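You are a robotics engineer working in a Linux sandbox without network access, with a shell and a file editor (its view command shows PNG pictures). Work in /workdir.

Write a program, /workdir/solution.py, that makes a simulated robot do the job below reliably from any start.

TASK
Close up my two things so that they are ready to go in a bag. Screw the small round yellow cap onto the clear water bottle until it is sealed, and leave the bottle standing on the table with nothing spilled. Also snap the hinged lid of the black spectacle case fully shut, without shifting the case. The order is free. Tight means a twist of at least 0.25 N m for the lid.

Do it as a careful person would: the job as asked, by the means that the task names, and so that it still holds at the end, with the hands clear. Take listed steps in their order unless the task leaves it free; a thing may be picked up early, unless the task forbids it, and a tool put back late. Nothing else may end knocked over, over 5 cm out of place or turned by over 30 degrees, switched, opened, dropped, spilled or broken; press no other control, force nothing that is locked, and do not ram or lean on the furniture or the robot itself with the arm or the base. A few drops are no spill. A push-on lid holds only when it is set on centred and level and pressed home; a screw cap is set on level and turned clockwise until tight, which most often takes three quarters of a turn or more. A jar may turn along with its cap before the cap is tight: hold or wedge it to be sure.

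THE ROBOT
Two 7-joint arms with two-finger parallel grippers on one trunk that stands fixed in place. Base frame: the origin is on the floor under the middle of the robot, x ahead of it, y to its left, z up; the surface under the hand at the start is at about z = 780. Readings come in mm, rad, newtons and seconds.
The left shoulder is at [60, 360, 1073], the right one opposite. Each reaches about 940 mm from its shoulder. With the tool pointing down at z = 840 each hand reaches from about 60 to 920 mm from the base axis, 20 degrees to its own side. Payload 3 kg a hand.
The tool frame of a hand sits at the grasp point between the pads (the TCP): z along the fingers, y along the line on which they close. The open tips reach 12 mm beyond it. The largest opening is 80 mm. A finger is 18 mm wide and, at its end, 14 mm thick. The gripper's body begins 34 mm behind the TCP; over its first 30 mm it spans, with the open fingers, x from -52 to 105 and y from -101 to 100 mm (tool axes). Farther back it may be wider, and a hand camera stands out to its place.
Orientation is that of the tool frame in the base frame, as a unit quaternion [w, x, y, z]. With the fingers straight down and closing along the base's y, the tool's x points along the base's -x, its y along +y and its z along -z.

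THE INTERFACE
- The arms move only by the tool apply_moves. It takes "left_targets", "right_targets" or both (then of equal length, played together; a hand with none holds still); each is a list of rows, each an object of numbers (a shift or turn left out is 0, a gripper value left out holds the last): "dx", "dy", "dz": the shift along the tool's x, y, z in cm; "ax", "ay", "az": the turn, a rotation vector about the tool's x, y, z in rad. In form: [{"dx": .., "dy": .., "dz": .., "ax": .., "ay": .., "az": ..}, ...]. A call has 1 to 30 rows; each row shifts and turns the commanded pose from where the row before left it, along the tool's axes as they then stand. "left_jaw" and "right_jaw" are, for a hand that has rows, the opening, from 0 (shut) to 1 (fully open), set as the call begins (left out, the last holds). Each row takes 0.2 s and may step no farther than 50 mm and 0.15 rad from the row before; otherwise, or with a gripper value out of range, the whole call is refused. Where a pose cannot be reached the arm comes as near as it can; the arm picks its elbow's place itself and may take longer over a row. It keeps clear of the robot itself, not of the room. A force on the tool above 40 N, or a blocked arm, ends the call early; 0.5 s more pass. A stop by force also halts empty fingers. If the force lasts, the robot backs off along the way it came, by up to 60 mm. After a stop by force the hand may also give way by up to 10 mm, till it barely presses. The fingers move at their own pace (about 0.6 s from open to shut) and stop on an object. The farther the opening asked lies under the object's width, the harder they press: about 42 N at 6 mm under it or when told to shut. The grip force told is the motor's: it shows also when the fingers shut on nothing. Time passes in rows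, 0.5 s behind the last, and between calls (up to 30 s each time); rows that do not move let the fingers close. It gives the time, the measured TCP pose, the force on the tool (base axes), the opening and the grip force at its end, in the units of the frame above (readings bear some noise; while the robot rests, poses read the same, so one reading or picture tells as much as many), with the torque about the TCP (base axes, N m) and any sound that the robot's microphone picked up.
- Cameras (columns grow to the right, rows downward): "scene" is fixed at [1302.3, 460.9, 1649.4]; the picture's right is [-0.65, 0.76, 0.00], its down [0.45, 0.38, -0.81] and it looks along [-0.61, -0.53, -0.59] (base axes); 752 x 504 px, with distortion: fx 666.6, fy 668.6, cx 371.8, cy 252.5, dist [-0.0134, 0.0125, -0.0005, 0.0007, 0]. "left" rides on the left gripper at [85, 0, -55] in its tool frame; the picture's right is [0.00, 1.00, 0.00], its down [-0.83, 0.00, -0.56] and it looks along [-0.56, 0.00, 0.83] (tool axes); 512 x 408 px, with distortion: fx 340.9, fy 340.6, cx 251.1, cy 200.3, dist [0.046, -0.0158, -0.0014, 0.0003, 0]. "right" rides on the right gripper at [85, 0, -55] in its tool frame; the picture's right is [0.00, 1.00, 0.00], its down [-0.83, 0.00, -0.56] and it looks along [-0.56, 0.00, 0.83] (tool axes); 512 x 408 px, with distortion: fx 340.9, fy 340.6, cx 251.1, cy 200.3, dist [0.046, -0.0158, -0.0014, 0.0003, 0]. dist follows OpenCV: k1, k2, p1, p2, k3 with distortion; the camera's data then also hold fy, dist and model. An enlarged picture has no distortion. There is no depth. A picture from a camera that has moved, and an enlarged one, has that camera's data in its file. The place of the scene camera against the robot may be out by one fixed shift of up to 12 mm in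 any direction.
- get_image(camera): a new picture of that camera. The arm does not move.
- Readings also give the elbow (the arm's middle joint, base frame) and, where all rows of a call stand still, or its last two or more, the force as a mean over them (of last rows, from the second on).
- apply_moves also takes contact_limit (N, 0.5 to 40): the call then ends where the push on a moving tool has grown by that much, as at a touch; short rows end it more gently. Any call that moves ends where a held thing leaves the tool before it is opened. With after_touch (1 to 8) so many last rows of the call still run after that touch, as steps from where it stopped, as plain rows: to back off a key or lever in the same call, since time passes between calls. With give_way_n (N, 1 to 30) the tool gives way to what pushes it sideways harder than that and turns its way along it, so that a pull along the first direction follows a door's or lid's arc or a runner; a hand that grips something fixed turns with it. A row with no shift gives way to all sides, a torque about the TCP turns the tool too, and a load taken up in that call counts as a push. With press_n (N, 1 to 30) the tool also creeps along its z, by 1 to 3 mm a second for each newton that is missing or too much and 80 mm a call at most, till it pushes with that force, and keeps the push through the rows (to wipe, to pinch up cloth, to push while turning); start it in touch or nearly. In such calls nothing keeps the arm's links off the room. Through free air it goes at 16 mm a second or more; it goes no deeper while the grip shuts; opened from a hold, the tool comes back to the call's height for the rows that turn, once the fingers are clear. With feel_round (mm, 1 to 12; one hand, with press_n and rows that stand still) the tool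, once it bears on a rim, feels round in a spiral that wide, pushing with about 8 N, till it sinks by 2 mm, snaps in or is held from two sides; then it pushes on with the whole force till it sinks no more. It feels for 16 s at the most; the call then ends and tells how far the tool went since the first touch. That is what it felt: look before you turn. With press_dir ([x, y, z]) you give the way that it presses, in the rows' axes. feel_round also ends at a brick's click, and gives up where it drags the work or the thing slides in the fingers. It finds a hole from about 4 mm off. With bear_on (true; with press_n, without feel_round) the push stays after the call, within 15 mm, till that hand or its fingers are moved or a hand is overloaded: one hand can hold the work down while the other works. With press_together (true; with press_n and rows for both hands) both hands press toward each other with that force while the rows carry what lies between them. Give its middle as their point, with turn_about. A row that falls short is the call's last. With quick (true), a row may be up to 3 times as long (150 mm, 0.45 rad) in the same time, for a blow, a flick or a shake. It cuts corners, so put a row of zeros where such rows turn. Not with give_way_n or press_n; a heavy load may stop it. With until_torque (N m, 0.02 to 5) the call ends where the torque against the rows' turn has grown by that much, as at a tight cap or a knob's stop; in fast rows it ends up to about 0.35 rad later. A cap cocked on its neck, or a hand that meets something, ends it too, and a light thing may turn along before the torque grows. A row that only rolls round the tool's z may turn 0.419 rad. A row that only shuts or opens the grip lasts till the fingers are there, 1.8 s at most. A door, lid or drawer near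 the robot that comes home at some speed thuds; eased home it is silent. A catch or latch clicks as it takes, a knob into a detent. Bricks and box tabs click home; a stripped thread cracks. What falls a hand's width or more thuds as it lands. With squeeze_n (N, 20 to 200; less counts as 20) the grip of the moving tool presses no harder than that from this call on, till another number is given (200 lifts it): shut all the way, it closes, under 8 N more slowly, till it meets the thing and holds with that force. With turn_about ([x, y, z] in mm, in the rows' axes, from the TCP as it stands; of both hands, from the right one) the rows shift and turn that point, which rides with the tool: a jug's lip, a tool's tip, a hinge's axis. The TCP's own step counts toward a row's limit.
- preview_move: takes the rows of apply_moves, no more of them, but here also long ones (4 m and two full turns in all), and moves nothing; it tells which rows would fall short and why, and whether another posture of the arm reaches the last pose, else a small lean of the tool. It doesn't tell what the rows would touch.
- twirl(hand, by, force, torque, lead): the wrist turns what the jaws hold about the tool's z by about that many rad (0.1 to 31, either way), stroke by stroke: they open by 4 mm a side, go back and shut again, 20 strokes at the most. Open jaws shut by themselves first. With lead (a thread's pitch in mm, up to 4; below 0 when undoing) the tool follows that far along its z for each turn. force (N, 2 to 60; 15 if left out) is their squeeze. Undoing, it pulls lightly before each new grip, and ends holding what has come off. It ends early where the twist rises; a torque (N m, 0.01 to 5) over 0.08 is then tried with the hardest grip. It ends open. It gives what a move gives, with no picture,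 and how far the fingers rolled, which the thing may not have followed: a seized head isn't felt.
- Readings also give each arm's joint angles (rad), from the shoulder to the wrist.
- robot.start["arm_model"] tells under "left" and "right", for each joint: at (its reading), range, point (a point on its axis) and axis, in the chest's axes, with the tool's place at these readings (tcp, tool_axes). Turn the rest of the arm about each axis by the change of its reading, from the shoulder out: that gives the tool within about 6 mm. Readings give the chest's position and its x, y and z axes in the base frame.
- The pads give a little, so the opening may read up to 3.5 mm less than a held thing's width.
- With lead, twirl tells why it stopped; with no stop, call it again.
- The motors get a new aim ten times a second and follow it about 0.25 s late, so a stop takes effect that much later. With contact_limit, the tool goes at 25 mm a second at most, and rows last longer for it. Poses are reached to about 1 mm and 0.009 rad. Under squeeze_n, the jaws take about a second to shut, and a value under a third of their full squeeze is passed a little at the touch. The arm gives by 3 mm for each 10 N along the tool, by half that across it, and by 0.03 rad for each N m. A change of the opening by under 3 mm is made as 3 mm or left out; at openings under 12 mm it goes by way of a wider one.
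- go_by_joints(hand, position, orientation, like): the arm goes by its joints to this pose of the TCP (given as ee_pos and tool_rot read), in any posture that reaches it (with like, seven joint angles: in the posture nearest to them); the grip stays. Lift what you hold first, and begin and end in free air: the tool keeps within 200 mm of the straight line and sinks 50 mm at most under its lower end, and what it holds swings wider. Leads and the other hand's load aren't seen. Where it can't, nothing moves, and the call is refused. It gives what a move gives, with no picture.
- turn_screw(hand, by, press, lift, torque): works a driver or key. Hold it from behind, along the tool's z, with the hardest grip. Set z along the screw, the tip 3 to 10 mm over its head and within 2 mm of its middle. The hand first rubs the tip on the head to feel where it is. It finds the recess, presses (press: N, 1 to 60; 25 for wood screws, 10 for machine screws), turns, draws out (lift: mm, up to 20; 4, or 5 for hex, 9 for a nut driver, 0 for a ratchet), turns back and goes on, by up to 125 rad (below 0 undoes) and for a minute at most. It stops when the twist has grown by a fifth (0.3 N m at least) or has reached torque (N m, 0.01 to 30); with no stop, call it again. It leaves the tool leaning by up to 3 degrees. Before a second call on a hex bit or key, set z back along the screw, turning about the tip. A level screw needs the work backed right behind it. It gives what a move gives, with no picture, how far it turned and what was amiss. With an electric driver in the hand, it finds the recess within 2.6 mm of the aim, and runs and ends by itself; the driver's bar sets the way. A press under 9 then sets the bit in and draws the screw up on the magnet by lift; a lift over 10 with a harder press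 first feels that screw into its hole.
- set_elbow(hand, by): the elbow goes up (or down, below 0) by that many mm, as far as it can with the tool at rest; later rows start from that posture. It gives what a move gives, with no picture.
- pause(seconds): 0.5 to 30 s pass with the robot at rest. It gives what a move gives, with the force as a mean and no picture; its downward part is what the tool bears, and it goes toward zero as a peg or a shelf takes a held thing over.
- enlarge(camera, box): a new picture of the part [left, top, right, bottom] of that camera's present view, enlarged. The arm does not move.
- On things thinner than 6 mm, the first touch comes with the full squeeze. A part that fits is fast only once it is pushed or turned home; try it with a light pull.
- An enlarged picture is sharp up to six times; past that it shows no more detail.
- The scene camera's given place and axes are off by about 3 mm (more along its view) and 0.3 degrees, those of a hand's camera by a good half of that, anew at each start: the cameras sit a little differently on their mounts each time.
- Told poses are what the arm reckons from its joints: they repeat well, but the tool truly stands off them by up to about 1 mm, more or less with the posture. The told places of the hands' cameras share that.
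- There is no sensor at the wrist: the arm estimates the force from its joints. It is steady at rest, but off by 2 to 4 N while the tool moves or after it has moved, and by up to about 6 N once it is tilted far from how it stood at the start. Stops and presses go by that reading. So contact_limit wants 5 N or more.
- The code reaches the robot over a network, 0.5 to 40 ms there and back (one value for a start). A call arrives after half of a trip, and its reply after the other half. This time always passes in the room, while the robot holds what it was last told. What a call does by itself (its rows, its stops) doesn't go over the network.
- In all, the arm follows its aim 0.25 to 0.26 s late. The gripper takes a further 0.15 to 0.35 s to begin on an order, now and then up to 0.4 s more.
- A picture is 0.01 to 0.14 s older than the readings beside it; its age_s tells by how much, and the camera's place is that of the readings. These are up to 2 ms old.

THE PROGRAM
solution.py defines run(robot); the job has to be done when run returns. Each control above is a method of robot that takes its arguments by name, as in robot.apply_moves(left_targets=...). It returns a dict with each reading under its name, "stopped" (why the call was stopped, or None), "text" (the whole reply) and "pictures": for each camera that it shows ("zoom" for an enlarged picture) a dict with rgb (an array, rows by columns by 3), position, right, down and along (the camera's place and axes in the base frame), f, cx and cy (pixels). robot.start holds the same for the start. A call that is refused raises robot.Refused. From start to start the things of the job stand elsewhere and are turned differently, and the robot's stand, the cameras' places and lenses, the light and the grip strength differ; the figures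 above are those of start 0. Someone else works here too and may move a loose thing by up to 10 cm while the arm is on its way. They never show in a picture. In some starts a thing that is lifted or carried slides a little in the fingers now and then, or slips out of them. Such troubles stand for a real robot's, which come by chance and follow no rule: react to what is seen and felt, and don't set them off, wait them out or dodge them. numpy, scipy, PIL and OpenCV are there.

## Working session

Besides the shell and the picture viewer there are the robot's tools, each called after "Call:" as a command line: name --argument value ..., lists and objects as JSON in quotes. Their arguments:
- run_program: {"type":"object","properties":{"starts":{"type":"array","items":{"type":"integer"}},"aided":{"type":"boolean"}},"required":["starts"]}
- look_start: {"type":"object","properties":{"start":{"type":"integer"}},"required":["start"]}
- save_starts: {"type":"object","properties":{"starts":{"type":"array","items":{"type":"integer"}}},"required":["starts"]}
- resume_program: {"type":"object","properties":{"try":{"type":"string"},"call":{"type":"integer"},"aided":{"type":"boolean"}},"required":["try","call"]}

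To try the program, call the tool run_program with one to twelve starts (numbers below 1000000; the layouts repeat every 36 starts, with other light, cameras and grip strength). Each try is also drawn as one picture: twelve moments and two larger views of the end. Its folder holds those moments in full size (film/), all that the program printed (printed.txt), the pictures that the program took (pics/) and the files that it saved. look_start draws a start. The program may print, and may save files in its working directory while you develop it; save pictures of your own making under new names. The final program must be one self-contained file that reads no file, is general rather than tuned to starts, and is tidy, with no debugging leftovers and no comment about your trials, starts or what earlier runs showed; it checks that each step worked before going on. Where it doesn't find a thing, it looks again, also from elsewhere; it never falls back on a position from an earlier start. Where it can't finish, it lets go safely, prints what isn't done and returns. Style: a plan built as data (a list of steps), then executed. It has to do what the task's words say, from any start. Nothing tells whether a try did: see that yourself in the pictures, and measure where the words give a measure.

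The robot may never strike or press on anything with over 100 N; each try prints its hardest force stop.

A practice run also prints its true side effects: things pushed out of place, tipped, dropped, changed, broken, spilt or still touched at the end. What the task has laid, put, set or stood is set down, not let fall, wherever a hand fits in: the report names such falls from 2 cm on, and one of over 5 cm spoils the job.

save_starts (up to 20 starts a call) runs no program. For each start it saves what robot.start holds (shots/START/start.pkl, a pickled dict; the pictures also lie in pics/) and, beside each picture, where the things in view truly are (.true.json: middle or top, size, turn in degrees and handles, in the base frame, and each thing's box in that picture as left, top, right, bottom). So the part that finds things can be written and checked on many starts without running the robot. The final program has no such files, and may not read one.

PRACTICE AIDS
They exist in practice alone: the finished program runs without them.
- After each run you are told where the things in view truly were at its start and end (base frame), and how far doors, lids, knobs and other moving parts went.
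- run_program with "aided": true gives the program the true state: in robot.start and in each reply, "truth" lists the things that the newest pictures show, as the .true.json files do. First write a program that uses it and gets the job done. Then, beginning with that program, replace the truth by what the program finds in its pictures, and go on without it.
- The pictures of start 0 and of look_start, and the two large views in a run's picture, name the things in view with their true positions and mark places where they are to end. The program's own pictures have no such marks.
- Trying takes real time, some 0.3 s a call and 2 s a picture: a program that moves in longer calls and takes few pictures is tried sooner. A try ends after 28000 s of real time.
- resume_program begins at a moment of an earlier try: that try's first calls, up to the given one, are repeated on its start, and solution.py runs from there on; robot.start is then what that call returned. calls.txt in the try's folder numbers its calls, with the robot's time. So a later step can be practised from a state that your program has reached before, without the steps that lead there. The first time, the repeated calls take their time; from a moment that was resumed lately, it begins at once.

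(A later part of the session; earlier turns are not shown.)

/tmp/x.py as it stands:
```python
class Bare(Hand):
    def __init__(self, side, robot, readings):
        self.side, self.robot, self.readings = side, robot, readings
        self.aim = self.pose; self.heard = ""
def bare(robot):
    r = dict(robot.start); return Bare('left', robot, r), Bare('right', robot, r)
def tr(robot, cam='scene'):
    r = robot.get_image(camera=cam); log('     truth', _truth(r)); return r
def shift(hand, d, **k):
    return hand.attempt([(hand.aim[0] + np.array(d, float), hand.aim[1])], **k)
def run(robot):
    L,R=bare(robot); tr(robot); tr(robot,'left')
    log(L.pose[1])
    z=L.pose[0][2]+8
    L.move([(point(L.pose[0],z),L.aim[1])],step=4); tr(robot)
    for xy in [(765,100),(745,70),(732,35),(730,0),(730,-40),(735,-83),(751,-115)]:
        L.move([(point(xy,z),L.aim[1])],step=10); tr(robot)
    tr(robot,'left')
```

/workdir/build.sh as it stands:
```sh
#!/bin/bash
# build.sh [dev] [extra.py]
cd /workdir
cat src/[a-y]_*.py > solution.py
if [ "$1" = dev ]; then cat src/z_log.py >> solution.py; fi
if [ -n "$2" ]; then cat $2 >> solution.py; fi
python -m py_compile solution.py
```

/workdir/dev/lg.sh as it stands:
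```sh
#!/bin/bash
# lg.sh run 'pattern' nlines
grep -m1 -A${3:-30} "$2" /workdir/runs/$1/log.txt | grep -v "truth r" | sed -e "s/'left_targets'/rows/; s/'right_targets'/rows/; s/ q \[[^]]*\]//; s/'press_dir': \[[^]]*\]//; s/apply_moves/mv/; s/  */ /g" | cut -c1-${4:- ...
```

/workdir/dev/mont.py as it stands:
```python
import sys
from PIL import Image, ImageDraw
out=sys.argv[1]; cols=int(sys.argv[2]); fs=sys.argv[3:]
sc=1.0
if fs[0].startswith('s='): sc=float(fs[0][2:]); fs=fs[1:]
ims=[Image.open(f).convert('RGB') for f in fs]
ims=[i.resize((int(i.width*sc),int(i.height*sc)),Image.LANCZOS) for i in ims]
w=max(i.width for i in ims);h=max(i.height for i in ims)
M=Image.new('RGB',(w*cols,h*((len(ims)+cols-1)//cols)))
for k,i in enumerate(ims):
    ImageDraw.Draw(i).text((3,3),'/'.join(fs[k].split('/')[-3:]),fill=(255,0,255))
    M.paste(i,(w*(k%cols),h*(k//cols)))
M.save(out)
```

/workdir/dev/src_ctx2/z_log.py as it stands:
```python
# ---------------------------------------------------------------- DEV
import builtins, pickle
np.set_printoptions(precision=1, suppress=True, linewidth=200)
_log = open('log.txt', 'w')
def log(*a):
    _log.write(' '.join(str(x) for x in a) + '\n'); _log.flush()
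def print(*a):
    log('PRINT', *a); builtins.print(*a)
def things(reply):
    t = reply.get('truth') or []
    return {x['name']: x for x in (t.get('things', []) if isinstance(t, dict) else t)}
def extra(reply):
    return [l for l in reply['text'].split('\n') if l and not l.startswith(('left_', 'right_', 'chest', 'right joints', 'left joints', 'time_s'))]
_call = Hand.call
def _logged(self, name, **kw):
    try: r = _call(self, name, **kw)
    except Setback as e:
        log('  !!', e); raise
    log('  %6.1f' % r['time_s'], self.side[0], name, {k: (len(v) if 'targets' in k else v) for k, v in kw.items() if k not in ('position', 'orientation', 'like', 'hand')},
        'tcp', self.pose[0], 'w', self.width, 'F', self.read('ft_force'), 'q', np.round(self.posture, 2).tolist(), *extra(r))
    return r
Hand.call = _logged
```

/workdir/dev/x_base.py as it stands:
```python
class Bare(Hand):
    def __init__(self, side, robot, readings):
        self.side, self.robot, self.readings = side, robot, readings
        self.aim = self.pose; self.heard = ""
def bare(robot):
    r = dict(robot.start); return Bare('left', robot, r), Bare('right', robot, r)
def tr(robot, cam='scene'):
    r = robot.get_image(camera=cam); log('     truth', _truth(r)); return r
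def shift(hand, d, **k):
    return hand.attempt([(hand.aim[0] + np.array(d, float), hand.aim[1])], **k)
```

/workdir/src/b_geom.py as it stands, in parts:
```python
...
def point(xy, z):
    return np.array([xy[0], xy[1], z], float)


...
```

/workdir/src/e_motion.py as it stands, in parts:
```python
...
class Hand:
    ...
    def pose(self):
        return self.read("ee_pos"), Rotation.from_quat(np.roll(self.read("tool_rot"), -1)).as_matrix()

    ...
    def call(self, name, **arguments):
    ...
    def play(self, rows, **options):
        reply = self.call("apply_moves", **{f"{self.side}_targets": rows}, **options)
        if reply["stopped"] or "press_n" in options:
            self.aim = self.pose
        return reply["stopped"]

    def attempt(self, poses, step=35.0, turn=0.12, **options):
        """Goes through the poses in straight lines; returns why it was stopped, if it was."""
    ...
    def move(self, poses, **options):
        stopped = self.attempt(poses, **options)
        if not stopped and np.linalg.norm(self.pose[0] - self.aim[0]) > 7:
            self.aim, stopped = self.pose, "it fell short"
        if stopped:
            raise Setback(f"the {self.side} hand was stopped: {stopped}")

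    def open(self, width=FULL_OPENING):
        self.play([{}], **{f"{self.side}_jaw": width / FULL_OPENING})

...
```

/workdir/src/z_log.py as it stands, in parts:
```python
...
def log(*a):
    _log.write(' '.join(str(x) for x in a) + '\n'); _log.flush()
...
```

Call:
resume_program --try "runs/022_start7" --call 14 --aided true

```text
start 7: the program ran to its end; ended at 26 s after 19 calls; force stops 0; side effects: water was pushed out of place; water is still touched; picture: runs/023_start7/film.png
truly, at the start (base frame, mm): water bottle middle [790.0, 130.0, 886.0], turned -177.0 degrees; spectacle case lid middle [865.0, 261.0, 848.0], turned to 100.0 degrees (shut 0.0, open 100.0); lid middle [790.0, 11.0, 786.0], turned -90.0 degrees
truly, at the end (base frame, mm): water bottle middle [731.0, -100.0, 889.0], turned 176.0 degrees; spectacle case lid middle [865.0, 261.0, 848.0], turned to 100.0 degrees (shut 0.0, open 100.0); lid middle [790.0, 11.0, 786.0], turned -90.0 degrees; middle table drawer middle [848.0, -175.0, 657.0], slid to 0.0 (shut 0.0, open 330.0); kitchen scale tare button middle [944.0, -375.0, 799.0], slid to -0.0 (shut 0.0, open 2.0); kitchen scale middle [1030.0, -320.0, 789.0], turned -90.0 degrees; spectacle case middle [790.0, 261.0, 790.0], turned -90.0 degrees
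truly, parts that move: spectacle case lid turns from 0 (shut) to 100 (open) degrees: 100 at the start, 100 to 100 on the way, 100 at the end; poetry book cover turns from 0 (shut) to 180 (open) degrees: -0 at the start, -0 to -0 on the way, -0 at the end; left table drawer slides from 0 (shut) to 330 (open) mm: 0 at the start, 0 to 0 on the way, 0 at the end; middle table drawer slides from 0 (shut) to 330 (open) mm: 0 at the start, 0 to 0 on the way, 0 at the end; kitchen scale tare button slides from 0 (shut) to 2 (open) mm: -0 at the start, -0 to -0 on the way, -0 at the end
```

```bash
cd /workdir && cat runs/023_start7/log.txt | sed -e "s/'left_targets'/rows/; s/ q \[[^]]*\]//; s/apply_moves/mv/; s/  */ /g; s/ cap \[\[.*//; s/ L \[\[.*//" | cut -c1-200; ls runs/023_start7/pics | grep png | tr '\n' ' '; python dev/mont.py /tmp/m.png 2 runs/023_start7/pics/*_left.png
```

```text
 truth B [[790.0, 130.0, 887.0], -178.0, 0]
 truth B [[790.0, 130.0, 887.0], -178.0, 0]
[[-0.9 0.3 0.3]
 [ 0.3 1. -0.1]
 [-0.3 -0. -0.9]]
 16.4 l mv {rows: 2} tcp [787.7 131. 989.7] w 26.5 F [ 0.2 -1.1 -3.7]
 truth B [[790.0, 130.0, 895.0], -178.0, 0]
 17.7 l mv {rows: 4} tcp [765. 100.7 993. ] w 26.5 F [2.1 1.9 0.7]
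 truth B [[762.0, 102.0, 887.0], 178.0, 0]
 19.0 l mv {rows: 4} tcp [744.1 69.8 991.7] w 25.2 F [1.5 1.4 0.1]
 truth B [[741.0, 71.0, 887.0], 178.0, 1]
 20.4 l mv {rows: 4} tcp [731.8 36.3 991.8] w 25.2 F [-0.3 1.1 2.1]
 truth B [[729.0, 38.0, 887.0], 178.0, 1]
 21.7 l mv {rows: 4} tcp [728.7 0.2 992.1] w 25.2 F [0.9 3. 3.8]
 truth B [[724.0, 3.0, 887.0], 177.0, 2]
 23.1 l mv {rows: 4} tcp [728.9 -39.1 992.4] w 25.2 F [-0.4 2.9 3.3]
 truth B [[723.0, -35.0, 888.0], 177.0, 3]
 24.6 l mv {rows: 5} tcp [733.8 -80.9 992.3] w 26.2 F [0. 3.2 4.3]
 truth B [[724.0, -70.0, 889.0], 177.0, 7]
 26.1 l mv {rows: 4} tcp [ 749.9 -113.6 991.5] w 26.2 F [1.8 2.8 2. ]
 truth B [[732.0, -100.0, 889.0], 176.0, 12]
 truth B [[731.0, -100.0, 889.0], 176.0, 12]
018_scene.png 019_left.png 021_scene.png 023_scene.png 025_scene.png 027_scene.png 029_scene.png 031_scene.png 033_scene.png 035_scene.png 036_left.png 
```

View /tmp/m.png

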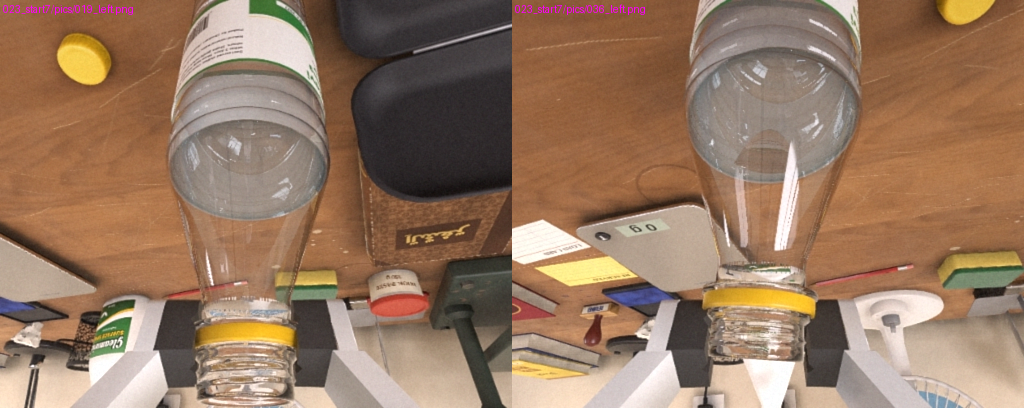

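```bash
cd /workdir && ./dev/lg.sh 022_start6 "STEP hold" 40 230;  ls runs/022_start6/pics | grep png | tail -6 | tr '\n' ' '
```

```text
STEP hold the bottle
 95.2 l mv {rows: 1, 'left_jaw': 1.0} tcp [ 450.2 275.3 1300.1] w 79.9 F [ 0.2 -1.1 -1.5]
 98.6 l go_by_joints {} tcp [ 669.7 -195. 1067.8] w 79.9 F [-4.9 0.2 0.8]
 truth l B [[728.0, -178.0, 886.0], 123.0, 0] cap [[729.0, -50.0, 786.0], -90.0, 0] L [[730.0, 199.0, 817.0], -0.0]
 LOOK ('bottle', 'case', 'cap') missing ['cap'] case [732.6 200.9 1.3 -3.5] bottle [ 728.9 -179.4] capz None cap [729.7 -50.7] cpu 0.5
 101.1 l mv {rows: 7} tcp [ 671.4 -194.3 878.1] w 79.9 F [-3.3 0. 0.5]
 102.5 l mv {rows: 4} tcp [ 724.1 -180.6 877.7] w 79.9 F [-4.9 0.3 -0.2]
 104.4 l mv {rows: 1, 'left_jaw': 0.0, 'squeeze_n': 25} tcp [ 724.8 -179.5 877.9] w 56.2 F [-5. 0.1 0.1]
 cpu 1.3
STEP take the cap
 105.5 r mv {rows: 1, 'right_jaw': 0.7} tcp [ 450.2 -274.8 1300.1] w 55.9 F [ 0. -0.8 0.5]
 110.8 r go_by_joints {} tcp [ 730.2 -50.3 1067.8] w 55.9 F [ 0.4 -0.4 1.2]
 truth l B [[728.0, -179.0, 887.0], 123.0, 0] cap [[729.0, -50.0, 786.0], -90.0, 0] case [[730.0, 199.0, 790.0], -90.0, 0] L [[730.0, 199.0, 817.0], -0.0]
 LOOK ('cap', 'case') missing ['case'] case [732.6 200.9 1.3 -3.5] bottle [ 728.9 -179.4] capz None cap [728.5 -49.9] cpu 0.7
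 113.6 r mv {rows: 8} tcp [728. -50.2 849.4] w 55.9 F [-0.3 0.3 0.5]
 115.3 r mv {rows: 5} tcp [728.9 -50.7 794. ] w 55.9 F [-0.7 -0.7 1.1]
 117.2 r mv {rows: 1, 'right_jaw': 0.0, 'squeeze_n': 25} tcp [728.9 -50.7 794.1] w 31.1 F [-0.5 -0.9 1.2]
 cpu 1.0
STEP set the cap on the neck
 121.7 r mv {rows: 20} tcp [ 727.9 -180.6 1022.4] w 30.8 F [ 1.1 -0.2 0. ]
 cpu 0.1
PRINT Could not set the cap on the neck: the bottle's neck is not to be seen under the cap.
 124.9 r mv {rows: 13} tcp [728.3 -50.3 848.5] w 30.8 F [ 0.1 -0.3 1.2]
 127.8 r mv {rows: 6, 'contact_limit': 8} tcp [727.8 -51.1 794.1] w 30.8 F [ 0.3 -0.2 3.4]
 129.1 r mv {rows: 1, 'right_jaw': 0.6975} tcp [727.8 -51.1 793. ] w 55.9 F [0.1 0.3 1.7]
 131.5 r mv {rows: 9} tcp [ 726.8 -52. 1067.2] w 55.9 F [ 1. -0.6 -0.1]
 132.6 l mv {rows: 1, 'left_jaw': 0.98375} tcp [ 724.5 -179.5 877.9] w 78.6 F [-6.3 0.1 0.5]
 134.7 l mv {rows: 8} tcp [ 672.4 -192.9 1068.5] w 78.6 F [-4.8 -1. 0.6]
STEP find the things
 cpu 0.0
PRINT Could not find the things: the left hand has no way to its lookout.
 135.8 r mv {rows: 1, 'right_jaw': 1.0} tcp [ 726.9 -52.3 1066.8] w 79.9 F [ 0.7 -0.2 0.6]
STEP find the things
 cpu 0.0
PRINT Could not find the things: the left hand has no way to its lookout.
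STEP find the things
 cpu 0.0
110_right.png 111_zoom.png 113_right.png 114_zoom.png 119_right.png 120_zoom.png 
```

```bash
cd /workdir && python dev/mont.py /tmp/m.png 2 runs/022_start6/pics/119_right.png runs/022_start6/pics/120_zoom.png; for s in 3 4; do echo == $s; grep -v "truth r" runs/022_start$s/log.txt | grep -E "LOOK|truth|squeeze|twirl|PRINT|heard|feel" | sed -e "s/'left_targets'/rows/; s/'right_targets'/rows/; s/ q \[[^]]*\]//; s/'press_dir': \[[^]]*\]//; s/apply_moves/mv/; s/  */ /g; s/ cpu.*//" | cut -c1-170 > /tmp/l$s.txt; done; head -30 /tmp/l3.txt
```

```text
== 3
== 4
 truth l B [[811.0, 118.0, 886.0], -82.0, 0] L [[631.0, 100.0, 848.0], 100.0]
 LOOK ('bottle', 'case', 'cap') missing [] case [556. 100.2 -0.3 100.2] bottle [810.9 119.2] capz None cap [ 556. -152.9]
 truth l B [[811.0, 118.0, 886.0], -82.0, 0] case [[556.0, 100.0, 790.0], -90.0, 0] L [[631.0, 100.0, 848.0], 100.0]
 LOOK ('bottle', 'case', 'cap') missing [] case [555. 95.1 -0.5 100.8] bottle [809.4 118.2] capz None cap [ 555.9 -152.8]
 14.6 l mv {rows: 1, 'left_jaw': 0.0, 'squeeze_n': 60} tcp [809.8 118.4 982.1] w 26.5 F [-0.8 -1. 0. ]
 truth l B [[722.0, -16.0, 886.0], -86.0, 0] cap [[556.0, -150.0, 786.0], -90.0, 0] case [[556.0, 100.0, 790.0], -90.0, 0] L [[631.0, 100.0, 848.0], 100.0]
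 LOOK ('bottle',) missing [] case [555. 95.1 -0.5 100.8] bottle [720.9 -15.4] capz None cap [ 555.9 -152.8]
 truth l B [[722.0, -16.0, 886.0], -86.0, 0] cap [[556.0, -150.0, 786.0], -90.0, 0] case [[556.0, 100.0, 790.0], -90.0, 0] L [[631.0, 100.0, 848.0], 100.0]
 LOOK ('case', 'bottle', 'case') missing [] case [555.8 99.3 -0.2 100.4] bottle [720.1 -20. ] capz None cap [ 555.9 -152.8]
 38.7 l mv {rows: 1, 'left_jaw': 0.0, 'squeeze_n': 30} tcp [639.7 124.2 873.8] w 6.1 F [-0.4 0. 0. ]
 truth l B [[722.0, -16.0, 886.0], -86.0, 0] L [[590.0, 100.0, 852.0], 54.4]
 LOOK ('case',) missing [] case [555.8 101.7 -0.1 55.1] bottle [720.1 -20. ] capz None cap [ 555.9 -152.8]
 truth l B [[722.0, -16.0, 886.0], -86.0, 0] cap [[556.0, -150.0, 786.0], -90.0, 0] case [[556.0, 100.0, 790.0], -90.0, 0] L [[590.0, 100.0, 852.0], 54.4]
 LOOK ('case', 'bottle', 'case') missing [] case [555.9 96.4 -0.5 54.8] bottle [720.9 -13.6] capz None cap [ 555.9 -152.8]
 60.9 l mv {rows: 18} tcp [517.4 96. 835. ] w 0.0 F [-1.1 -0.5 2.4] heard: click
 truth l B [[722.0, -16.0, 886.0], -86.0, 0] L [[559.0, 99.0, 817.0], -0.0]
 LOOK ('case',) missing [] case [560.1 97.5 -0.5 -4.2] bottle [720.9 -13.6] capz None cap [ 555.9 -152.8]
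PRINT Could not snap the lid shut: the lid didn't stay down.
 truth l B [[722.0, -16.0, 886.0], -86.0, 0] L [[559.0, 99.0, 817.0], -0.0]
 LOOK ('bottle', 'case', 'cap') missing [] case [560. 97.6 -0.4 -3.8] bottle [722.5 -14.4] capz None cap [ 556. -152.9]
 truth l B [[722.0, -16.0, 886.0], -86.0, 0] cap [[556.0, -150.0, 786.0], -90.0, 0] case [[559.0, 99.0, 790.0], -90.0, 0] L [[559.0, 99.0, 817.0], -0.0]
 LOOK ('bottle', 'case', 'cap') missing [] case [560.2 97.3 1.4 -9.1] bottle [721.2 -14.9] capz None cap [ 556.1 -152.8]
 83.0 l mv {rows: 1, 'left_jaw': 0.0, 'squeeze_n': 25} tcp [715.7 -14.4 877.4] w 56.4 F [-3.6 -2.2 -4. ]
 truth l B [[722.0, -14.0, 887.0], -86.0, 0] cap [[556.0, -150.0, 786.0], -90.0, 0] case [[559.0, 99.0, 790.0], -90.0, 0] L [[559.0, 99.0, 817.0], -0.0]
 LOOK ('cap', 'case') missing ['case'] case [560.2 97.3 1.4 -9.1] bottle [721.2 -14.9] capz None cap [ 556.6 -151.8]
 92.2 r mv {rows: 1, 'right_jaw': 0.0, 'squeeze_n': 25} tcp [ 554.4 -149.8 793.7] w 30.9 F [-0.2 0.5 0. ]
 108.0 r mv {rows: 3, 'press_n': 10, , 'feel_round': 5} tcp [ 722.4 -15.6 1000.3] w 30.9 F [ 1.3 -0.3 0. ] the right tool went since the first touch: [1.5, -2.9, -6.4] st
 truth l B [[722.0, -14.0, 887.0], -86.0, 0] cap [[723.0, -15.0, 993.0], -89.0, 0] case [[559.0, 99.0, 790.0], -90.0, 0] L [[559.0, 99.0, 817.0], -0.0]
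 LOOK ('bottle',) missing [] case [560.2 97.3 1.4 -9.1] bottle [722.6 -14.1] capz 985.16 cap None
 truth l B [[722.0, -14.0, 887.0], -86.0, 0] cap [[723.0, -15.0, 993.0], -89.0, 0] case [[559.0, 99.0, 790.0], -90.0, 0] L [[559.0, 99.0, 817.0], -0.0]
```

View /tmp/m.png

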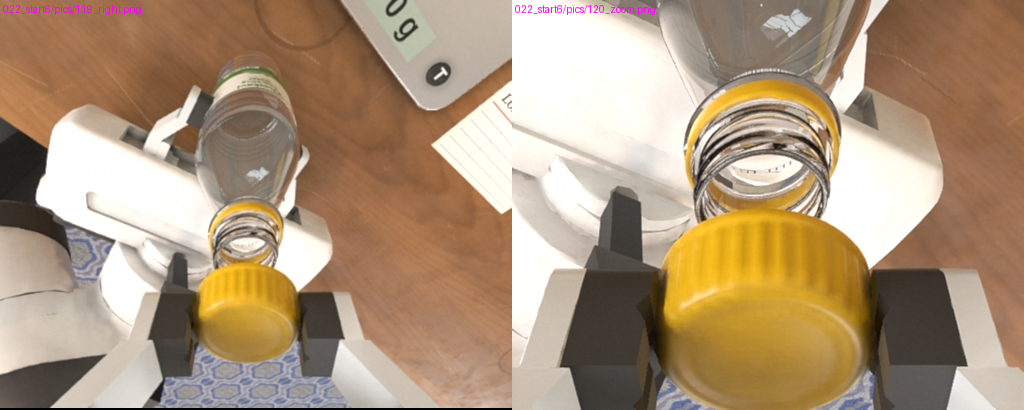

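```bash
cd /workdir; cat dev/x_base.py > /tmp/x.py; cat >> /tmp/x.py <<'E'
def run(robot):
    L,R=bare(robot); H=L if L.width<40 else R; tr(robot)
    z=H.pose[0][2]+30; p=H.pose[0][:2]
    H.move([(point(p,z),H.aim[1])],step=4); tr(robot)
    goal=np.array([735,-150]); 
    way=[p+(goal-p)*k/6 for k in range(1,7)] if p[1]<100 or p[0]>900 else [(765,100),(745,70),(732,35),(730,0),(730,-40),(735,-83)]
    for xy in way+way[::-1]:
        s=H.attempt([(point(xy,z),H.aim[1])],step=10); tr(robot)
        if s: break
    tr(robot,H.side)
E
./build.sh dev /tmp/x.py; sed -n 12,18p runs/022_start6/calls.txt;  sed -n 16,24p runs/022_start8/calls.txt
```

```text
12 10.9 s enlarge
13 12.7 s apply_moves
14 14.6 s apply_moves
15 15.6 s apply_moves
16 20.9 s apply_moves
17 22.2 s apply_moves
18 23.4 s apply_moves
16 12.1 s enlarge
17 12.3 s enlarge
18 15.0 s apply_moves
19 16.6 s apply_moves
20 18.3 s apply_moves
21 24.8 s apply_moves
22 26.3 s apply_moves
23 27.7 s apply_moves
24 29.5 s apply_moves
```

Call:
resume_program --try "runs/022_start7" --call 14 --aided true

```text
start 7: the program ran to its end; ended at 33 s after 28 calls; force stops 0; side effects: water is still touched; picture: runs/024_start7/film.png
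truly, at the start (base frame, mm): water bottle middle [790.0, 130.0, 886.0], turned -177.0 degrees; spectacle case lid middle [865.0, 261.0, 848.0], turned to 100.0 degrees (shut 0.0, open 100.0); lid middle [790.0, 11.0, 786.0], turned -90.0 degrees
truly, at the end (base frame, mm): water bottle middle [766.0, 98.0, 899.0], turned 177.0 degrees; spectacle case lid middle [865.0, 261.0, 848.0], turned to 100.0 degrees (shut 0.0, open 100.0); lid middle [790.0, 11.0, 786.0], turned -90.0 degrees; spectacle case middle [790.0, 261.0, 790.0], turned -90.0 degrees; poetry book cover middle [1030.0, 267.0, 811.0], turned to -0.0 degrees (shut 0.0, open 180.0); book middle [1030.0, 262.0, 795.0], turned -90.0 degrees; left table drawer middle [848.0, 345.0, 657.0], slid to 0.0 (shut 0.0, open 330.0)
truly, parts that move: spectacle case lid turns from 0 (shut) to 100 (open) degrees: 100 at the start, 100 to 100 on the way, 100 at the end; poetry book cover turns from 0 (shut) to 180 (open) degrees: -0 at the start, -0 to -0 on the way, -0 at the end; left table drawer slides from 0 (shut) to 330 (open) mm: 0 at the start, 0 to 0 on the way, 0 at the end; middle table drawer slides from 0 (shut) to 330 (open) mm: 0 at the start, 0 to 0 on the way, 0 at the end; kitchen scale tare button slides from 0 (shut) to 2 (open) mm: -0 at the start, -0 to -0 on the way, -0 at the end
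```

```bash
cd /workdir && cat runs/024_start7/log.txt | sed -e "s/'left_targets'/rows/; s/ q \[[^]]*\]//; s/apply_moves/mv/; s/  */ /g; s/ cap \[\[.*//; s/ L \[\[.*//" | cut -c1-200 | paste - - 
```

```text
 truth B [[790.0, 130.0, 887.0], -178.0, 0]	 17.4 l mv {rows: 8} tcp [ 788.7 130.8 1011.9] w 26.5 F [-1.1 -0.6 -5. ]
 truth B [[791.0, 130.0, 917.0], -178.0, 0]	 18.7 l mv {rows: 4} tcp [ 765. 100.2 1011.6] w 25.8 F [ 0.2 -0.1 -3.4]
 truth B [[767.0, 100.0, 915.0], 179.0, 0]	 20.1 l mv {rows: 4} tcp [ 744.7 70.6 1012.5] w 25.8 F [ 0.1 -0.6 -3.7]
 truth B [[747.0, 70.0, 916.0], 179.0, 0]	 21.4 l mv {rows: 4} tcp [ 731.9 35.7 1010.9] w 25.2 F [ 0.9 -0.5 -3. ]
 truth B [[733.0, 35.0, 908.0], 178.0, 1]	 22.8 l mv {rows: 4} tcp [ 729.8 0. 1011.8] w 25.2 F [-0.2 0.2 -4.5]
 truth B [[730.0, -1.0, 898.0], 177.0, 1]	 24.1 l mv {rows: 4} tcp [ 729.7 -39.4 1011.3] w 25.2 F [ 2.3 -1.3 -4.4]
 truth B [[730.0, -41.0, 898.0], 177.0, 1]	 25.6 l mv {rows: 5} tcp [ 734.8 -82.8 1011.7] w 25.2 F [ 0.2 -0.8 -3.4]
 truth B [[735.0, -84.0, 898.0], 177.0, 1]	 26.4 l mv {rows: 1} tcp [ 734.7 -82.7 1012. ] w 25.2 F [ 0.4 -0.4 -3.1]
 truth B [[735.0, -84.0, 899.0], 177.0, 1]	 27.9 l mv {rows: 5} tcp [ 729.5 -39.4 1011. ] w 25.2 F [ 1.2 -0.8 -5.1]
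 truth B [[730.0, -41.0, 898.0], 177.0, 1]	 29.3 l mv {rows: 4} tcp [ 729.1 0.3 1010.7] w 25.2 F [ 1.1 -0.9 -3.5]
 truth B [[730.0, -1.0, 898.0], 177.0, 1]	 30.6 l mv {rows: 4} tcp [ 732.2 34.8 1011.8] w 25.2 F [ 1.5 -0.8 -5.2]
 truth B [[733.0, 33.0, 899.0], 177.0, 1]	 31.9 l mv {rows: 4} tcp [ 744.5 69.6 1012.1] w 25.2 F [-0.4 -1. -3.4]
 truth B [[745.0, 68.0, 899.0], 177.0, 1]	 33.3 l mv {rows: 4} tcp [ 765.2 99.4 1011.8] w 25.2 F [-0.5 -1.2 -4.5]
 truth B [[766.0, 98.0, 899.0], 177.0, 1]	 truth B [[766.0, 98.0, 899.0], 177.0, 1]
```

```bash
cd /workdir && grep -B2 -A2 twirl /tmp/l3.txt /tmp/l4.txt -h | cut -c1-150; grep -h "squeeze_n': 25" /tmp/l3.txt /tmp/l4.txt | grep " l "; awk '$2>83 && $2<89' runs/022_start1/calls.txt; cat dev/x_base.py > /tmp/x.py; cat >> /tmp/x.py <<'E'
def run(robot):
    L,R=bare(robot); tr(robot)
    L.play([{}],squeeze_n=200)
    for w in (68,64,61,58):
        L.open(w); r=L.call('pause',seconds=3); log('   W',w,L.width,r['left_grip_force'])
    L.open(70)
    L.play([{}],left_jaw=59.5/80); r=L.call('pause',seconds=3); log('   W',59.5,L.width,r['left_grip_force'])
    L.open(70)
    L.play([{}],left_jaw=0,squeeze_n=20); r=L.call('pause',seconds=3); log('   W sq20',L.width,r['left_grip_force'])
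    L.open(70)
    L.play([{}],left_jaw=0,squeeze_n=25); r=L.call('pause',seconds=3); log('   W sq25',L.width,r['left_grip_force'])
E
./build.sh dev /tmp/x.py
```

```text
 LOOK ('bottle',) missing [] case [560.2 97.3 1.4 -9.1] bottle [722.5 -14.2] capz 985.05 cap None
 114.5 r mv {rows: 1, 'squeeze_n': 200} tcp [722.8 -13.4 998.6] w 49.6 F [ 1.7 1. -1. ]
 143.9 r twirl {'by': 8.0, 'force': 20, 'torque': 0.44, 'lead': 3.0} tcp [722.3 -14.5 995.4] w 47.9 F [1.9 0.9 0.9] fingers rolled: 4.468 strokes: 4 s
 truth l B [[722.0, -14.0, 887.0], -86.0, 0] cap [[722.0, -14.0, 990.0], 2.0, 0] case [[559.0, 99.0, 790.0], -90.0, 0] L [[559.0, 99.0, 817.0], -0.0]
 LOOK ('bottle',) missing [] case [560.2 97.3 1.4 -9.1] bottle [722.1 -14.6] capz 982.16 cap None
--
 LOOK ('bottle',) missing [] case [736.9 34.5 -0.2 2.7] bottle [ 660.2 -112. ] capz 985.09 cap None
 111.3 r mv {rows: 1, 'squeeze_n': 200} tcp [ 660.2 -113.2 998.5] w 49.9 F [-2.3 1.3 -1.3]
 138.9 r twirl {'by': 8.0, 'force': 20, 'torque': 0.44, 'lead': 3.0} tcp [ 659.6 -113.2 995.4] w 47.7 F [-1.1 1.5 -1. ] fingers rolled: 4.468 strokes:
 truth l B [[659.0, -114.0, 887.0], 104.0, 0] cap [[659.0, -114.0, 990.0], 12.0, 0] case [[735.0, 35.0, 790.0], -91.0, 0] L [[735.0, 35.0, 817.0], -0.
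 LOOK ('bottle',) missing [] case [736.9 34.5 -0.2 2.7] bottle [ 659.1 -112.9] capz 982.4 cap None
 83.0 l mv {rows: 1, 'left_jaw': 0.0, 'squeeze_n': 25} tcp [715.7 -14.4 877.4] w 56.4 F [-3.6 -2.2 -4. ]
 80.6 l mv {rows: 1, 'left_jaw': 0.0, 'squeeze_n': 25} tcp [ 656.2 -114.8 878. ] w 56.1 F [-1.4 -1.3 4.6]
66 83.7 s apply_moves
67 85.0 s apply_moves
68 86.8 s apply_moves
69 87.9 s apply_moves
```

Call:
resume_program --try "runs/022_start1" --call 67 --aided true

```text
start 1: the program ran to its end; ended at 121 s after 19 calls; force stops 0; side effects: water broken; water is still touched; picture: runs/025_start1/film.png
truly, at the start (base frame, mm): water bottle middle [865.0, -58.0, 886.0], turned -62.0 degrees; spectacle case lid middle [866.0, 200.0, 848.0], turned to 100.0 degrees (shut 0.0, open 100.0); lid middle [791.0, -50.0, 786.0], turned -90.0 degrees
truly, at the end (base frame, mm): water bottle middle [695.0, 41.0, 887.0], turned -63.0 degrees; spectacle case lid middle [791.0, 200.0, 817.0], turned to -0.0 degrees (shut 0.0, open 100.0); lid middle [791.0, -50.0, 786.0], turned -90.0 degrees; spectacle case middle [791.0, 200.0, 790.0], turned -90.0 degrees; middle table drawer middle [798.0, -75.0, 657.0], slid to 0.0 (shut 0.0, open 330.0); kitchen scale tare button middle [894.0, -275.0, 799.0], slid to -0.0 (shut 0.0, open 2.0); kitchen scale middle [980.0, -220.0, 789.0], turned -90.0 degrees; book middle [980.0, 362.0, 795.0], turned -90.0 degrees; poetry book cover middle [980.0, 366.0, 811.0], turned to -0.0 degrees (shut 0.0, open 180.0)
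truly, parts that move: spectacle case lid turns from 0 (shut) to 100 (open) degrees: 100 at the start, -0 to 100 on the way, -0 at the end; spray bottle trigger turns from 0 (shut) to 20 (open) degrees: -0 at the start, -0 to -0 on the way, -0 at the end; kitchen scale tare button slides from 0 (shut) to 2 (open) mm: -0 at the start, -0 to -0 on the way, -0 at the end; middle table drawer slides from 0 (shut) to 330 (open) mm: 0 at the start, 0 to 0 on the way, 0 at the end; poetry book cover turns from 0 (shut) to 180 (open) degrees: -0 at the start, -0 to -0 on the way, -0 at the end; left table drawer slides from 0 (shut) to 330 (open) mm: 0 at the start, 0 to 0 on the way, 0 at the end
```

```bash
cd /workdir && cat runs/025_start1/log.txt | sed -e "s/'left_targets'/rows/; s/ q \[[^]]*\]//; s/apply_moves/mv/; s/  */ /g; s/ cap \[\[.*//; s/ L \[\[.*//" | cut -c1-200; grep -A3 "STEP hold" /tmp/l4.txt | head -3; grep truth /tmp/l4.txt | cut -c1-80 | head -14 | tail -9
```

```text
 truth B [[696.0, 39.0, 886.0], -62.0, 0]
 85.8 l mv {rows: 1, 'squeeze_n': 200} tcp [690.6 41.8 877.3] w 80.0 F [ 2.4 2.6 -0.7]
 86.7 l mv {rows: 1, 'left_jaw': 0.85} tcp [690.5 41.3 877.2] w 68.1 F [ 2.8 1.7 -1.2]
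 90.2 l pause {'seconds': 3} tcp [690.4 41.4 877.2] w 68.1 F [ 2.5 1.6 -1.1]
 W 68 68.1 0.6
 91.1 l mv {rows: 1, 'left_jaw': 0.8} tcp [690.5 41.1 877.4] w 64.1 F [ 2.9 1.5 -0.7]
 94.6 l pause {'seconds': 3} tcp [690.4 41.1 877.3] w 64.4 F [ 2.8 1.3 -0.4]
 W 64 64.4 0.7
 95.8 l mv {rows: 1, 'left_jaw': 0.7625} tcp [690.4 41.5 877.4] w 61.5 F [ 2.5 1.8 -0.9]
 99.3 l pause {'seconds': 3} tcp [690.4 41.2 877.3] w 61.2 F [ 2.6 2.1 -0.9]
 W 61 61.2 4.2
 100.5 l mv {rows: 1, 'left_jaw': 0.725} tcp [690.3 41.1 877.3] w 59.4 F [ 2.6 2.2 -0.8]
 104.0 l pause {'seconds': 3} tcp [690.3 41.1 877.3] w 59.4 F [ 2.5 2.2 -0.9]
 W 58 59.4 9.1
 104.9 l mv {rows: 1, 'left_jaw': 0.875} tcp [690.3 41.2 877.2] w 70.5 F [ 2.7 2.7 -0.9]
 105.8 l mv {rows: 1, 'left_jaw': 0.74375} tcp [690.2 40.9 877.4] w 60.9 F [ 2.2 2.1 -0.2]
 109.3 l pause {'seconds': 3} tcp [690.1 41. 877.4] w 60.9 F [2.3 1.9 0. ]
 W 59.5 60.9 5.6
 110.4 l mv {rows: 1, 'left_jaw': 0.875} tcp [690.6 41.8 877.3] w 69.9 F [ 3. 2.1 -1.3]
 111.7 l mv {rows: 1, 'left_jaw': 0, 'squeeze_n': 20} tcp [690.5 41.5 877.6] w 58.9 F [ 3.7 2.5 -1.8]
 115.2 l pause {'seconds': 3} tcp [690.4 41.9 877.7] w 53.4 F [ 3.1 2.6 -1.7] heard: crack
 W sq20 53.4 16.9
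 116.3 l mv {rows: 1, 'left_jaw': 0.875} tcp [690.4 41.8 877.6] w 70.2 F [ 3.4 2.1 -1.8]
 117.7 l mv {rows: 1, 'left_jaw': 0, 'squeeze_n': 25} tcp [690.5 42. 878.2] w 53.6 F [ 3.5 2.6 -1.3]
 121.2 l pause {'seconds': 3} tcp [690.3 41.6 878.3] w 48.1 F [ 3.4 3.3 -1.8]
 W sq25 48.1 21.9
 truth l B [[660.0, -114.0, 886.0], 98.0, 0] cap [[740.0, -216.0, 786.0], -90.0,
 truth l B [[660.0, -114.0, 886.0], 98.0, 0] L [[735.0, 35.0, 817.0], -0.0]
 truth l B [[660.0, -114.0, 886.0], 98.0, 0] cap [[740.0, -216.0, 786.0], -90.0,
 truth l B [[659.0, -115.0, 887.0], 98.0, 0] cap [[740.0, -216.0, 786.0], -90.0,
 truth l B [[660.0, -114.0, 887.0], 99.0, 0] cap [[660.0, -113.0, 993.0], -84.0,
 truth l B [[660.0, -114.0, 887.0], 99.0, 1] cap [[660.0, -113.0, 993.0], -84.0,
 truth l B [[659.0, -114.0, 887.0], 104.0, 0] cap [[659.0, -114.0, 990.0], 12.0,
 truth l B [[658.0, -114.0, 886.0], 104.0, 0] cap [[658.0, -114.0, 990.0], 12.0,
 truth l B [[658.0, -114.0, 886.0], 104.0, 0] cap [[658.0, -114.0, 990.0], 12.0,
```

```bash
cd /workdir; cat dev/x_base.py > /tmp/x.py; cat >> /tmp/x.py <<'E'
def run(robot):
    L,R=bare(robot); tr(robot)
    L.play([{}],squeeze_n=200)
    p=L.pose[0]; Rm=L.aim[1]
    for z,ws in ((860,(64,61,58)),(905,(64,61,58)),(920,(62,59,56)),(935,(55,52,49,46)),(950,(46,43,40,37,34))):
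        L.move([(point(p,z),Rm)],step=15); o=[]
        for w in ws:
            L.open(w); r=L.call('pause',seconds=1); o.append((w,L.width,r['left_grip_force']))
            if r['left_grip_force']>13: break
        log('   W',z,o,L.heard); L.open(76)
E
./build.sh dev /tmp/x.py
```

```text
(no output)
```

Call:
resume_program --try "runs/022_start1" --call 67 --aided true

```text
start 1: the program ran to its end; ended at 140 s after 46 calls; force stops 0; side effects: water broken; picture: runs/026_start1/film.png
truly, at the start (base frame, mm): water bottle middle [865.0, -58.0, 886.0], turned -62.0 degrees; spectacle case lid middle [866.0, 200.0, 848.0], turned to 100.0 degrees (shut 0.0, open 100.0); lid middle [791.0, -50.0, 786.0], turned -90.0 degrees
truly, at the end (base frame, mm): water bottle middle [695.0, 42.0, 886.0], turned -62.0 degrees; spectacle case lid middle [791.0, 200.0, 817.0], turned to -0.0 degrees (shut 0.0, open 100.0); lid middle [791.0, -50.0, 786.0], turned -90.0 degrees; spectacle case middle [791.0, 200.0, 790.0], turned -90.0 degrees; middle table drawer middle [798.0, -75.0, 657.0], slid to 0.0 (shut 0.0, open 330.0); kitchen scale tare button middle [894.0, -275.0, 799.0], slid to -0.0 (shut 0.0, open 2.0); kitchen scale middle [980.0, -220.0, 789.0], turned -90.0 degrees
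truly, parts that move: spectacle case lid turns from 0 (shut) to 100 (open) degrees: 100 at the start, -0 to 100 on the way, -0 at the end; middle table drawer slides from 0 (shut) to 330 (open) mm: 0 at the start, 0 to 0 on the way, 0 at the end; kitchen scale tare button slides from 0 (shut) to 2 (open) mm: -0 at the start, -0 to -0 on the way, -0 at the end; poetry book cover turns from 0 (shut) to 180 (open) degrees: -0 at the start, -0 to -0 on the way, -0 at the end
```

```bash
cd /workdir && grep -E "   W|heard|stopped" runs/026_start1/log.txt | cut -c1-200
```

```text
    90.4 l apply_moves {'left_targets': 1, 'left_jaw': 0.7625} tcp [690.9  42.  860.9] w 55.4 F [ 3.3  0.  -2. ] q [0.61, 0.73, -0.0, 1.95, -2.48, 1.2, -0.27] stopped in row 1 (left hand): the held th
   W 860 [(64, 64.1, 0.8), (61, 60.9, 0.7), (58, 58.0, 5.5)] 
   W 905 [(64, 64.1, 0.0), (61, 61.2, 0.5), (58, 58.3, 4.9)] 
   111.5 l pause {'seconds': 1} tcp [690.5  41.9 920.2] w 59.2 F [ 4.   1.9 -2.3] q [0.61, 0.59, -0.01, 2.01, -2.46, 1.13, -0.33] heard: crack
   W 920 [(62, 62.3, 0.0), (59, 59.2, 0.0), (56, 56.8, 5.2)] heard: crack
   W 935 [(55, 54.8, 0.1), (52, 51.9, 0.1), (49, 49.3, 2.7), (46, 47.3, 8.1)] heard: crack
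   W 950 [(46, 46.4, 0.1), (43, 43.5, 0.0), (40, 40.9, 5.1), (37, 40.6, 19.4)] heard: crack
```

```bash
cd /workdir && cat runs/026_start1/log.txt | sed -e "s/'left_targets'/rows/; s/ q \[[^]]*\]//; s/apply_moves/mv/; s/  */ /g; s/ cap \[\[.*//; s/ L \[\[.*//; s/ F \[[^]]*\]//" | cut -c1-260 | head -32
```

```text
 truth B [[696.0, 39.0, 886.0], -62.0, 0]
 85.8 l mv {rows: 1, 'squeeze_n': 200} tcp [690.6 41.8 877.3] w 80.0
 86.7 l mv {rows: 2} tcp [690.9 41.7 860.7] w 80.0
 87.6 l mv {rows: 1, 'left_jaw': 0.8} tcp [690.8 41.2 860.7] w 64.1
 89.1 l pause {'seconds': 1} tcp [690.9 41.4 860.8] w 64.1
 90.4 l mv {rows: 1, 'left_jaw': 0.7625} tcp [690.9 42. 860.9] w 55.4 stopped in row 1 (left hand): the held thing left the tool; the commanded pose is now the measured one
 92.0 l pause {'seconds': 1} tcp [690.9 41.9 860.9] w 60.9
 92.9 l mv {rows: 1, 'left_jaw': 0.725} tcp [690.9 41.9 860.9] w 58.0
 94.4 l pause {'seconds': 1} tcp [690.9 41.9 860.9] w 58.0
 W 860 [(64, 64.1, 0.8), (61, 60.9, 0.7), (58, 58.0, 5.5)] 
 95.5 l mv {rows: 1, 'left_jaw': 0.95} tcp [690.9 41.9 860.9] w 76.0
 96.6 l mv {rows: 3} tcp [690.4 41.9 905.6] w 76.0
 97.7 l mv {rows: 1, 'left_jaw': 0.8} tcp [690.4 41.9 905.7] w 64.1
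 99.2 l pause {'seconds': 1} tcp [690.4 41.9 905.6] w 64.1
 100.4 l mv {rows: 1, 'left_jaw': 0.7625} tcp [690.2 41.7 904.8] w 61.2
 101.9 l pause {'seconds': 1} tcp [690.3 41.7 905. ] w 61.2
 103.1 l mv {rows: 1, 'left_jaw': 0.725} tcp [690.3 41.7 905. ] w 58.3
 104.6 l pause {'seconds': 1} tcp [690.3 41.7 905. ] w 58.3
 W 905 [(64, 64.1, 0.0), (61, 61.2, 0.5), (58, 58.3, 4.9)] 
 105.7 l mv {rows: 1, 'left_jaw': 0.95} tcp [690.3 41.7 905. ] w 76.3
 106.4 l mv {rows: 1} tcp [690.3 42.1 919.9] w 76.3
 107.3 l mv {rows: 1, 'left_jaw': 0.775} tcp [690.2 42.1 919.9] w 62.3
 108.8 l pause {'seconds': 1} tcp [690.2 42.1 919.9] w 62.3
 110.0 l mv {rows: 1, 'left_jaw': 0.7375} tcp [690.3 41.9 919.9] w 60.6
 111.5 l pause {'seconds': 1} tcp [690.5 41.9 920.2] w 59.2 heard: crack
 112.8 l mv {rows: 1, 'left_jaw': 0.7} tcp [690.4 41.8 920.2] w 56.8
 114.3 l pause {'seconds': 1} tcp [690.4 41.8 920.2] w 56.8
 W 920 [(62, 62.3, 0.0), (59, 59.2, 0.0), (56, 56.8, 5.2)] heard: crack
 115.4 l mv {rows: 1, 'left_jaw': 0.95} tcp [690.4 41.8 920.2] w 75.7
 116.1 l mv {rows: 1} tcp [690.4 41.6 935. ] w 75.7
 117.0 l mv {rows: 1, 'left_jaw': 0.6875} tcp [690.3 41.6 935.1] w 54.8
 118.5 l pause {'seconds': 1} tcp [690.4 41.6 935.1] w 54.8
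```

```bash
cd /workdir; cat dev/x_base.py > /tmp/x.py; cat >> /tmp/x.py <<'E'
import time
def run(robot):
    L,R=bare(robot)
    L.play([{}],squeeze_n=20)
    for w in (60,59,58,57,56):
        r=L.call('apply_moves',left_targets=[{'dx':0.01}],left_jaw=w/80); o=[(r['time_s'],r['left_width'],r['left_grip_force'])]
        for k in range(6):
            r=L.call('pause',seconds=0.5); o.append((r['time_s'],r['left_width'],r['left_grip_force']))
        log('   W',w,o,L.heard); L.open(76)
E
./build.sh dev /tmp/x.py
```

```text
(no output)
```

Call:
resume_program --try "runs/022_start1" --call 67 --aided true

```text
start 1: the program ran to its end; ended at 129 s after 41 calls; force stops 0; side effects: none; picture: runs/027_start1/film.png
truly, at the start (base frame, mm): water bottle middle [865.0, -58.0, 886.0], turned -62.0 degrees; spectacle case lid middle [866.0, 200.0, 848.0], turned to 100.0 degrees (shut 0.0, open 100.0); lid middle [791.0, -50.0, 786.0], turned -90.0 degrees
truly, at the end (base frame, mm): water bottle middle [696.0, 42.0, 886.0], turned -62.0 degrees; spectacle case lid middle [791.0, 200.0, 817.0], turned to -0.0 degrees (shut 0.0, open 100.0); lid middle [791.0, -50.0, 786.0], turned -90.0 degrees; spectacle case middle [791.0, 200.0, 790.0], turned -90.0 degrees; middle table drawer middle [798.0, -75.0, 657.0], slid to 0.0 (shut 0.0, open 330.0); kitchen scale tare button middle [894.0, -275.0, 799.0], slid to -0.0 (shut 0.0, open 2.0); kitchen scale middle [980.0, -220.0, 789.0], turned -90.0 degrees; book middle [980.0, 362.0, 795.0], turned -90.0 degrees; poetry book cover middle [980.0, 366.0, 811.0], turned to -0.0 degrees (shut 0.0, open 180.0)
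truly, parts that move: spectacle case lid turns from 0 (shut) to 100 (open) degrees: 100 at the start, -0 to 100 on the way, -0 at the end; middle table drawer slides from 0 (shut) to 330 (open) mm: 0 at the start, 0 to 0 on the way, 0 at the end; kitchen scale tare button slides from 0 (shut) to 2 (open) mm: -0 at the start, -0 to -0 on the way, -0 at the end; poetry book cover turns from 0 (shut) to 180 (open) degrees: -0 at the start, -0 to -0 on the way, -0 at the end
```

```bash
cd /workdir && grep -E "   W|heard|stopped" runs/027_start1/log.txt | cut -c1-200
```

```text
   W 60 [(87.5, 60.3, 7.0), (88.5, 60.3, 6.5), (89.5, 60.3, 6.7), (90.5, 60.3, 6.6), (91.5, 60.3, 6.1), (92.5, 60.3, 6.7), (93.5, 60.3, 6.2)] 
   W 59 [(96.1, 60.0, 7.1), (97.1, 60.0, 8.1), (98.1, 60.0, 7.8), (99.1, 60.0, 7.6), (100.2, 60.0, 7.3), (101.2, 60.0, 7.9), (102.2, 60.0, 8.0)] 
   W 58 [(104.8, 60.0, 7.1), (105.8, 60.0, 7.1), (106.8, 60.0, 6.8), (107.8, 60.0, 6.7), (108.8, 60.0, 6.7), (109.8, 60.0, 7.1), (110.8, 60.0, 7.2)] 
   W 57 [(113.4, 58.9, 10.2), (114.5, 58.9, 9.8), (115.5, 58.9, 10.3), (116.5, 58.9, 10.8), (117.5, 58.9, 10.1), (118.5, 58.9, 9.8), (119.5, 58.9, 10.5)] 
   W 56 [(122.1, 58.3, 12.2), (123.1, 58.3, 12.4), (124.1, 58.3, 11.9), (125.1, 58.3, 12.1), (126.1, 58.3, 12.2), (127.1, 58.3, 12.2), (128.1, 58.3, 12.4)] 
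```

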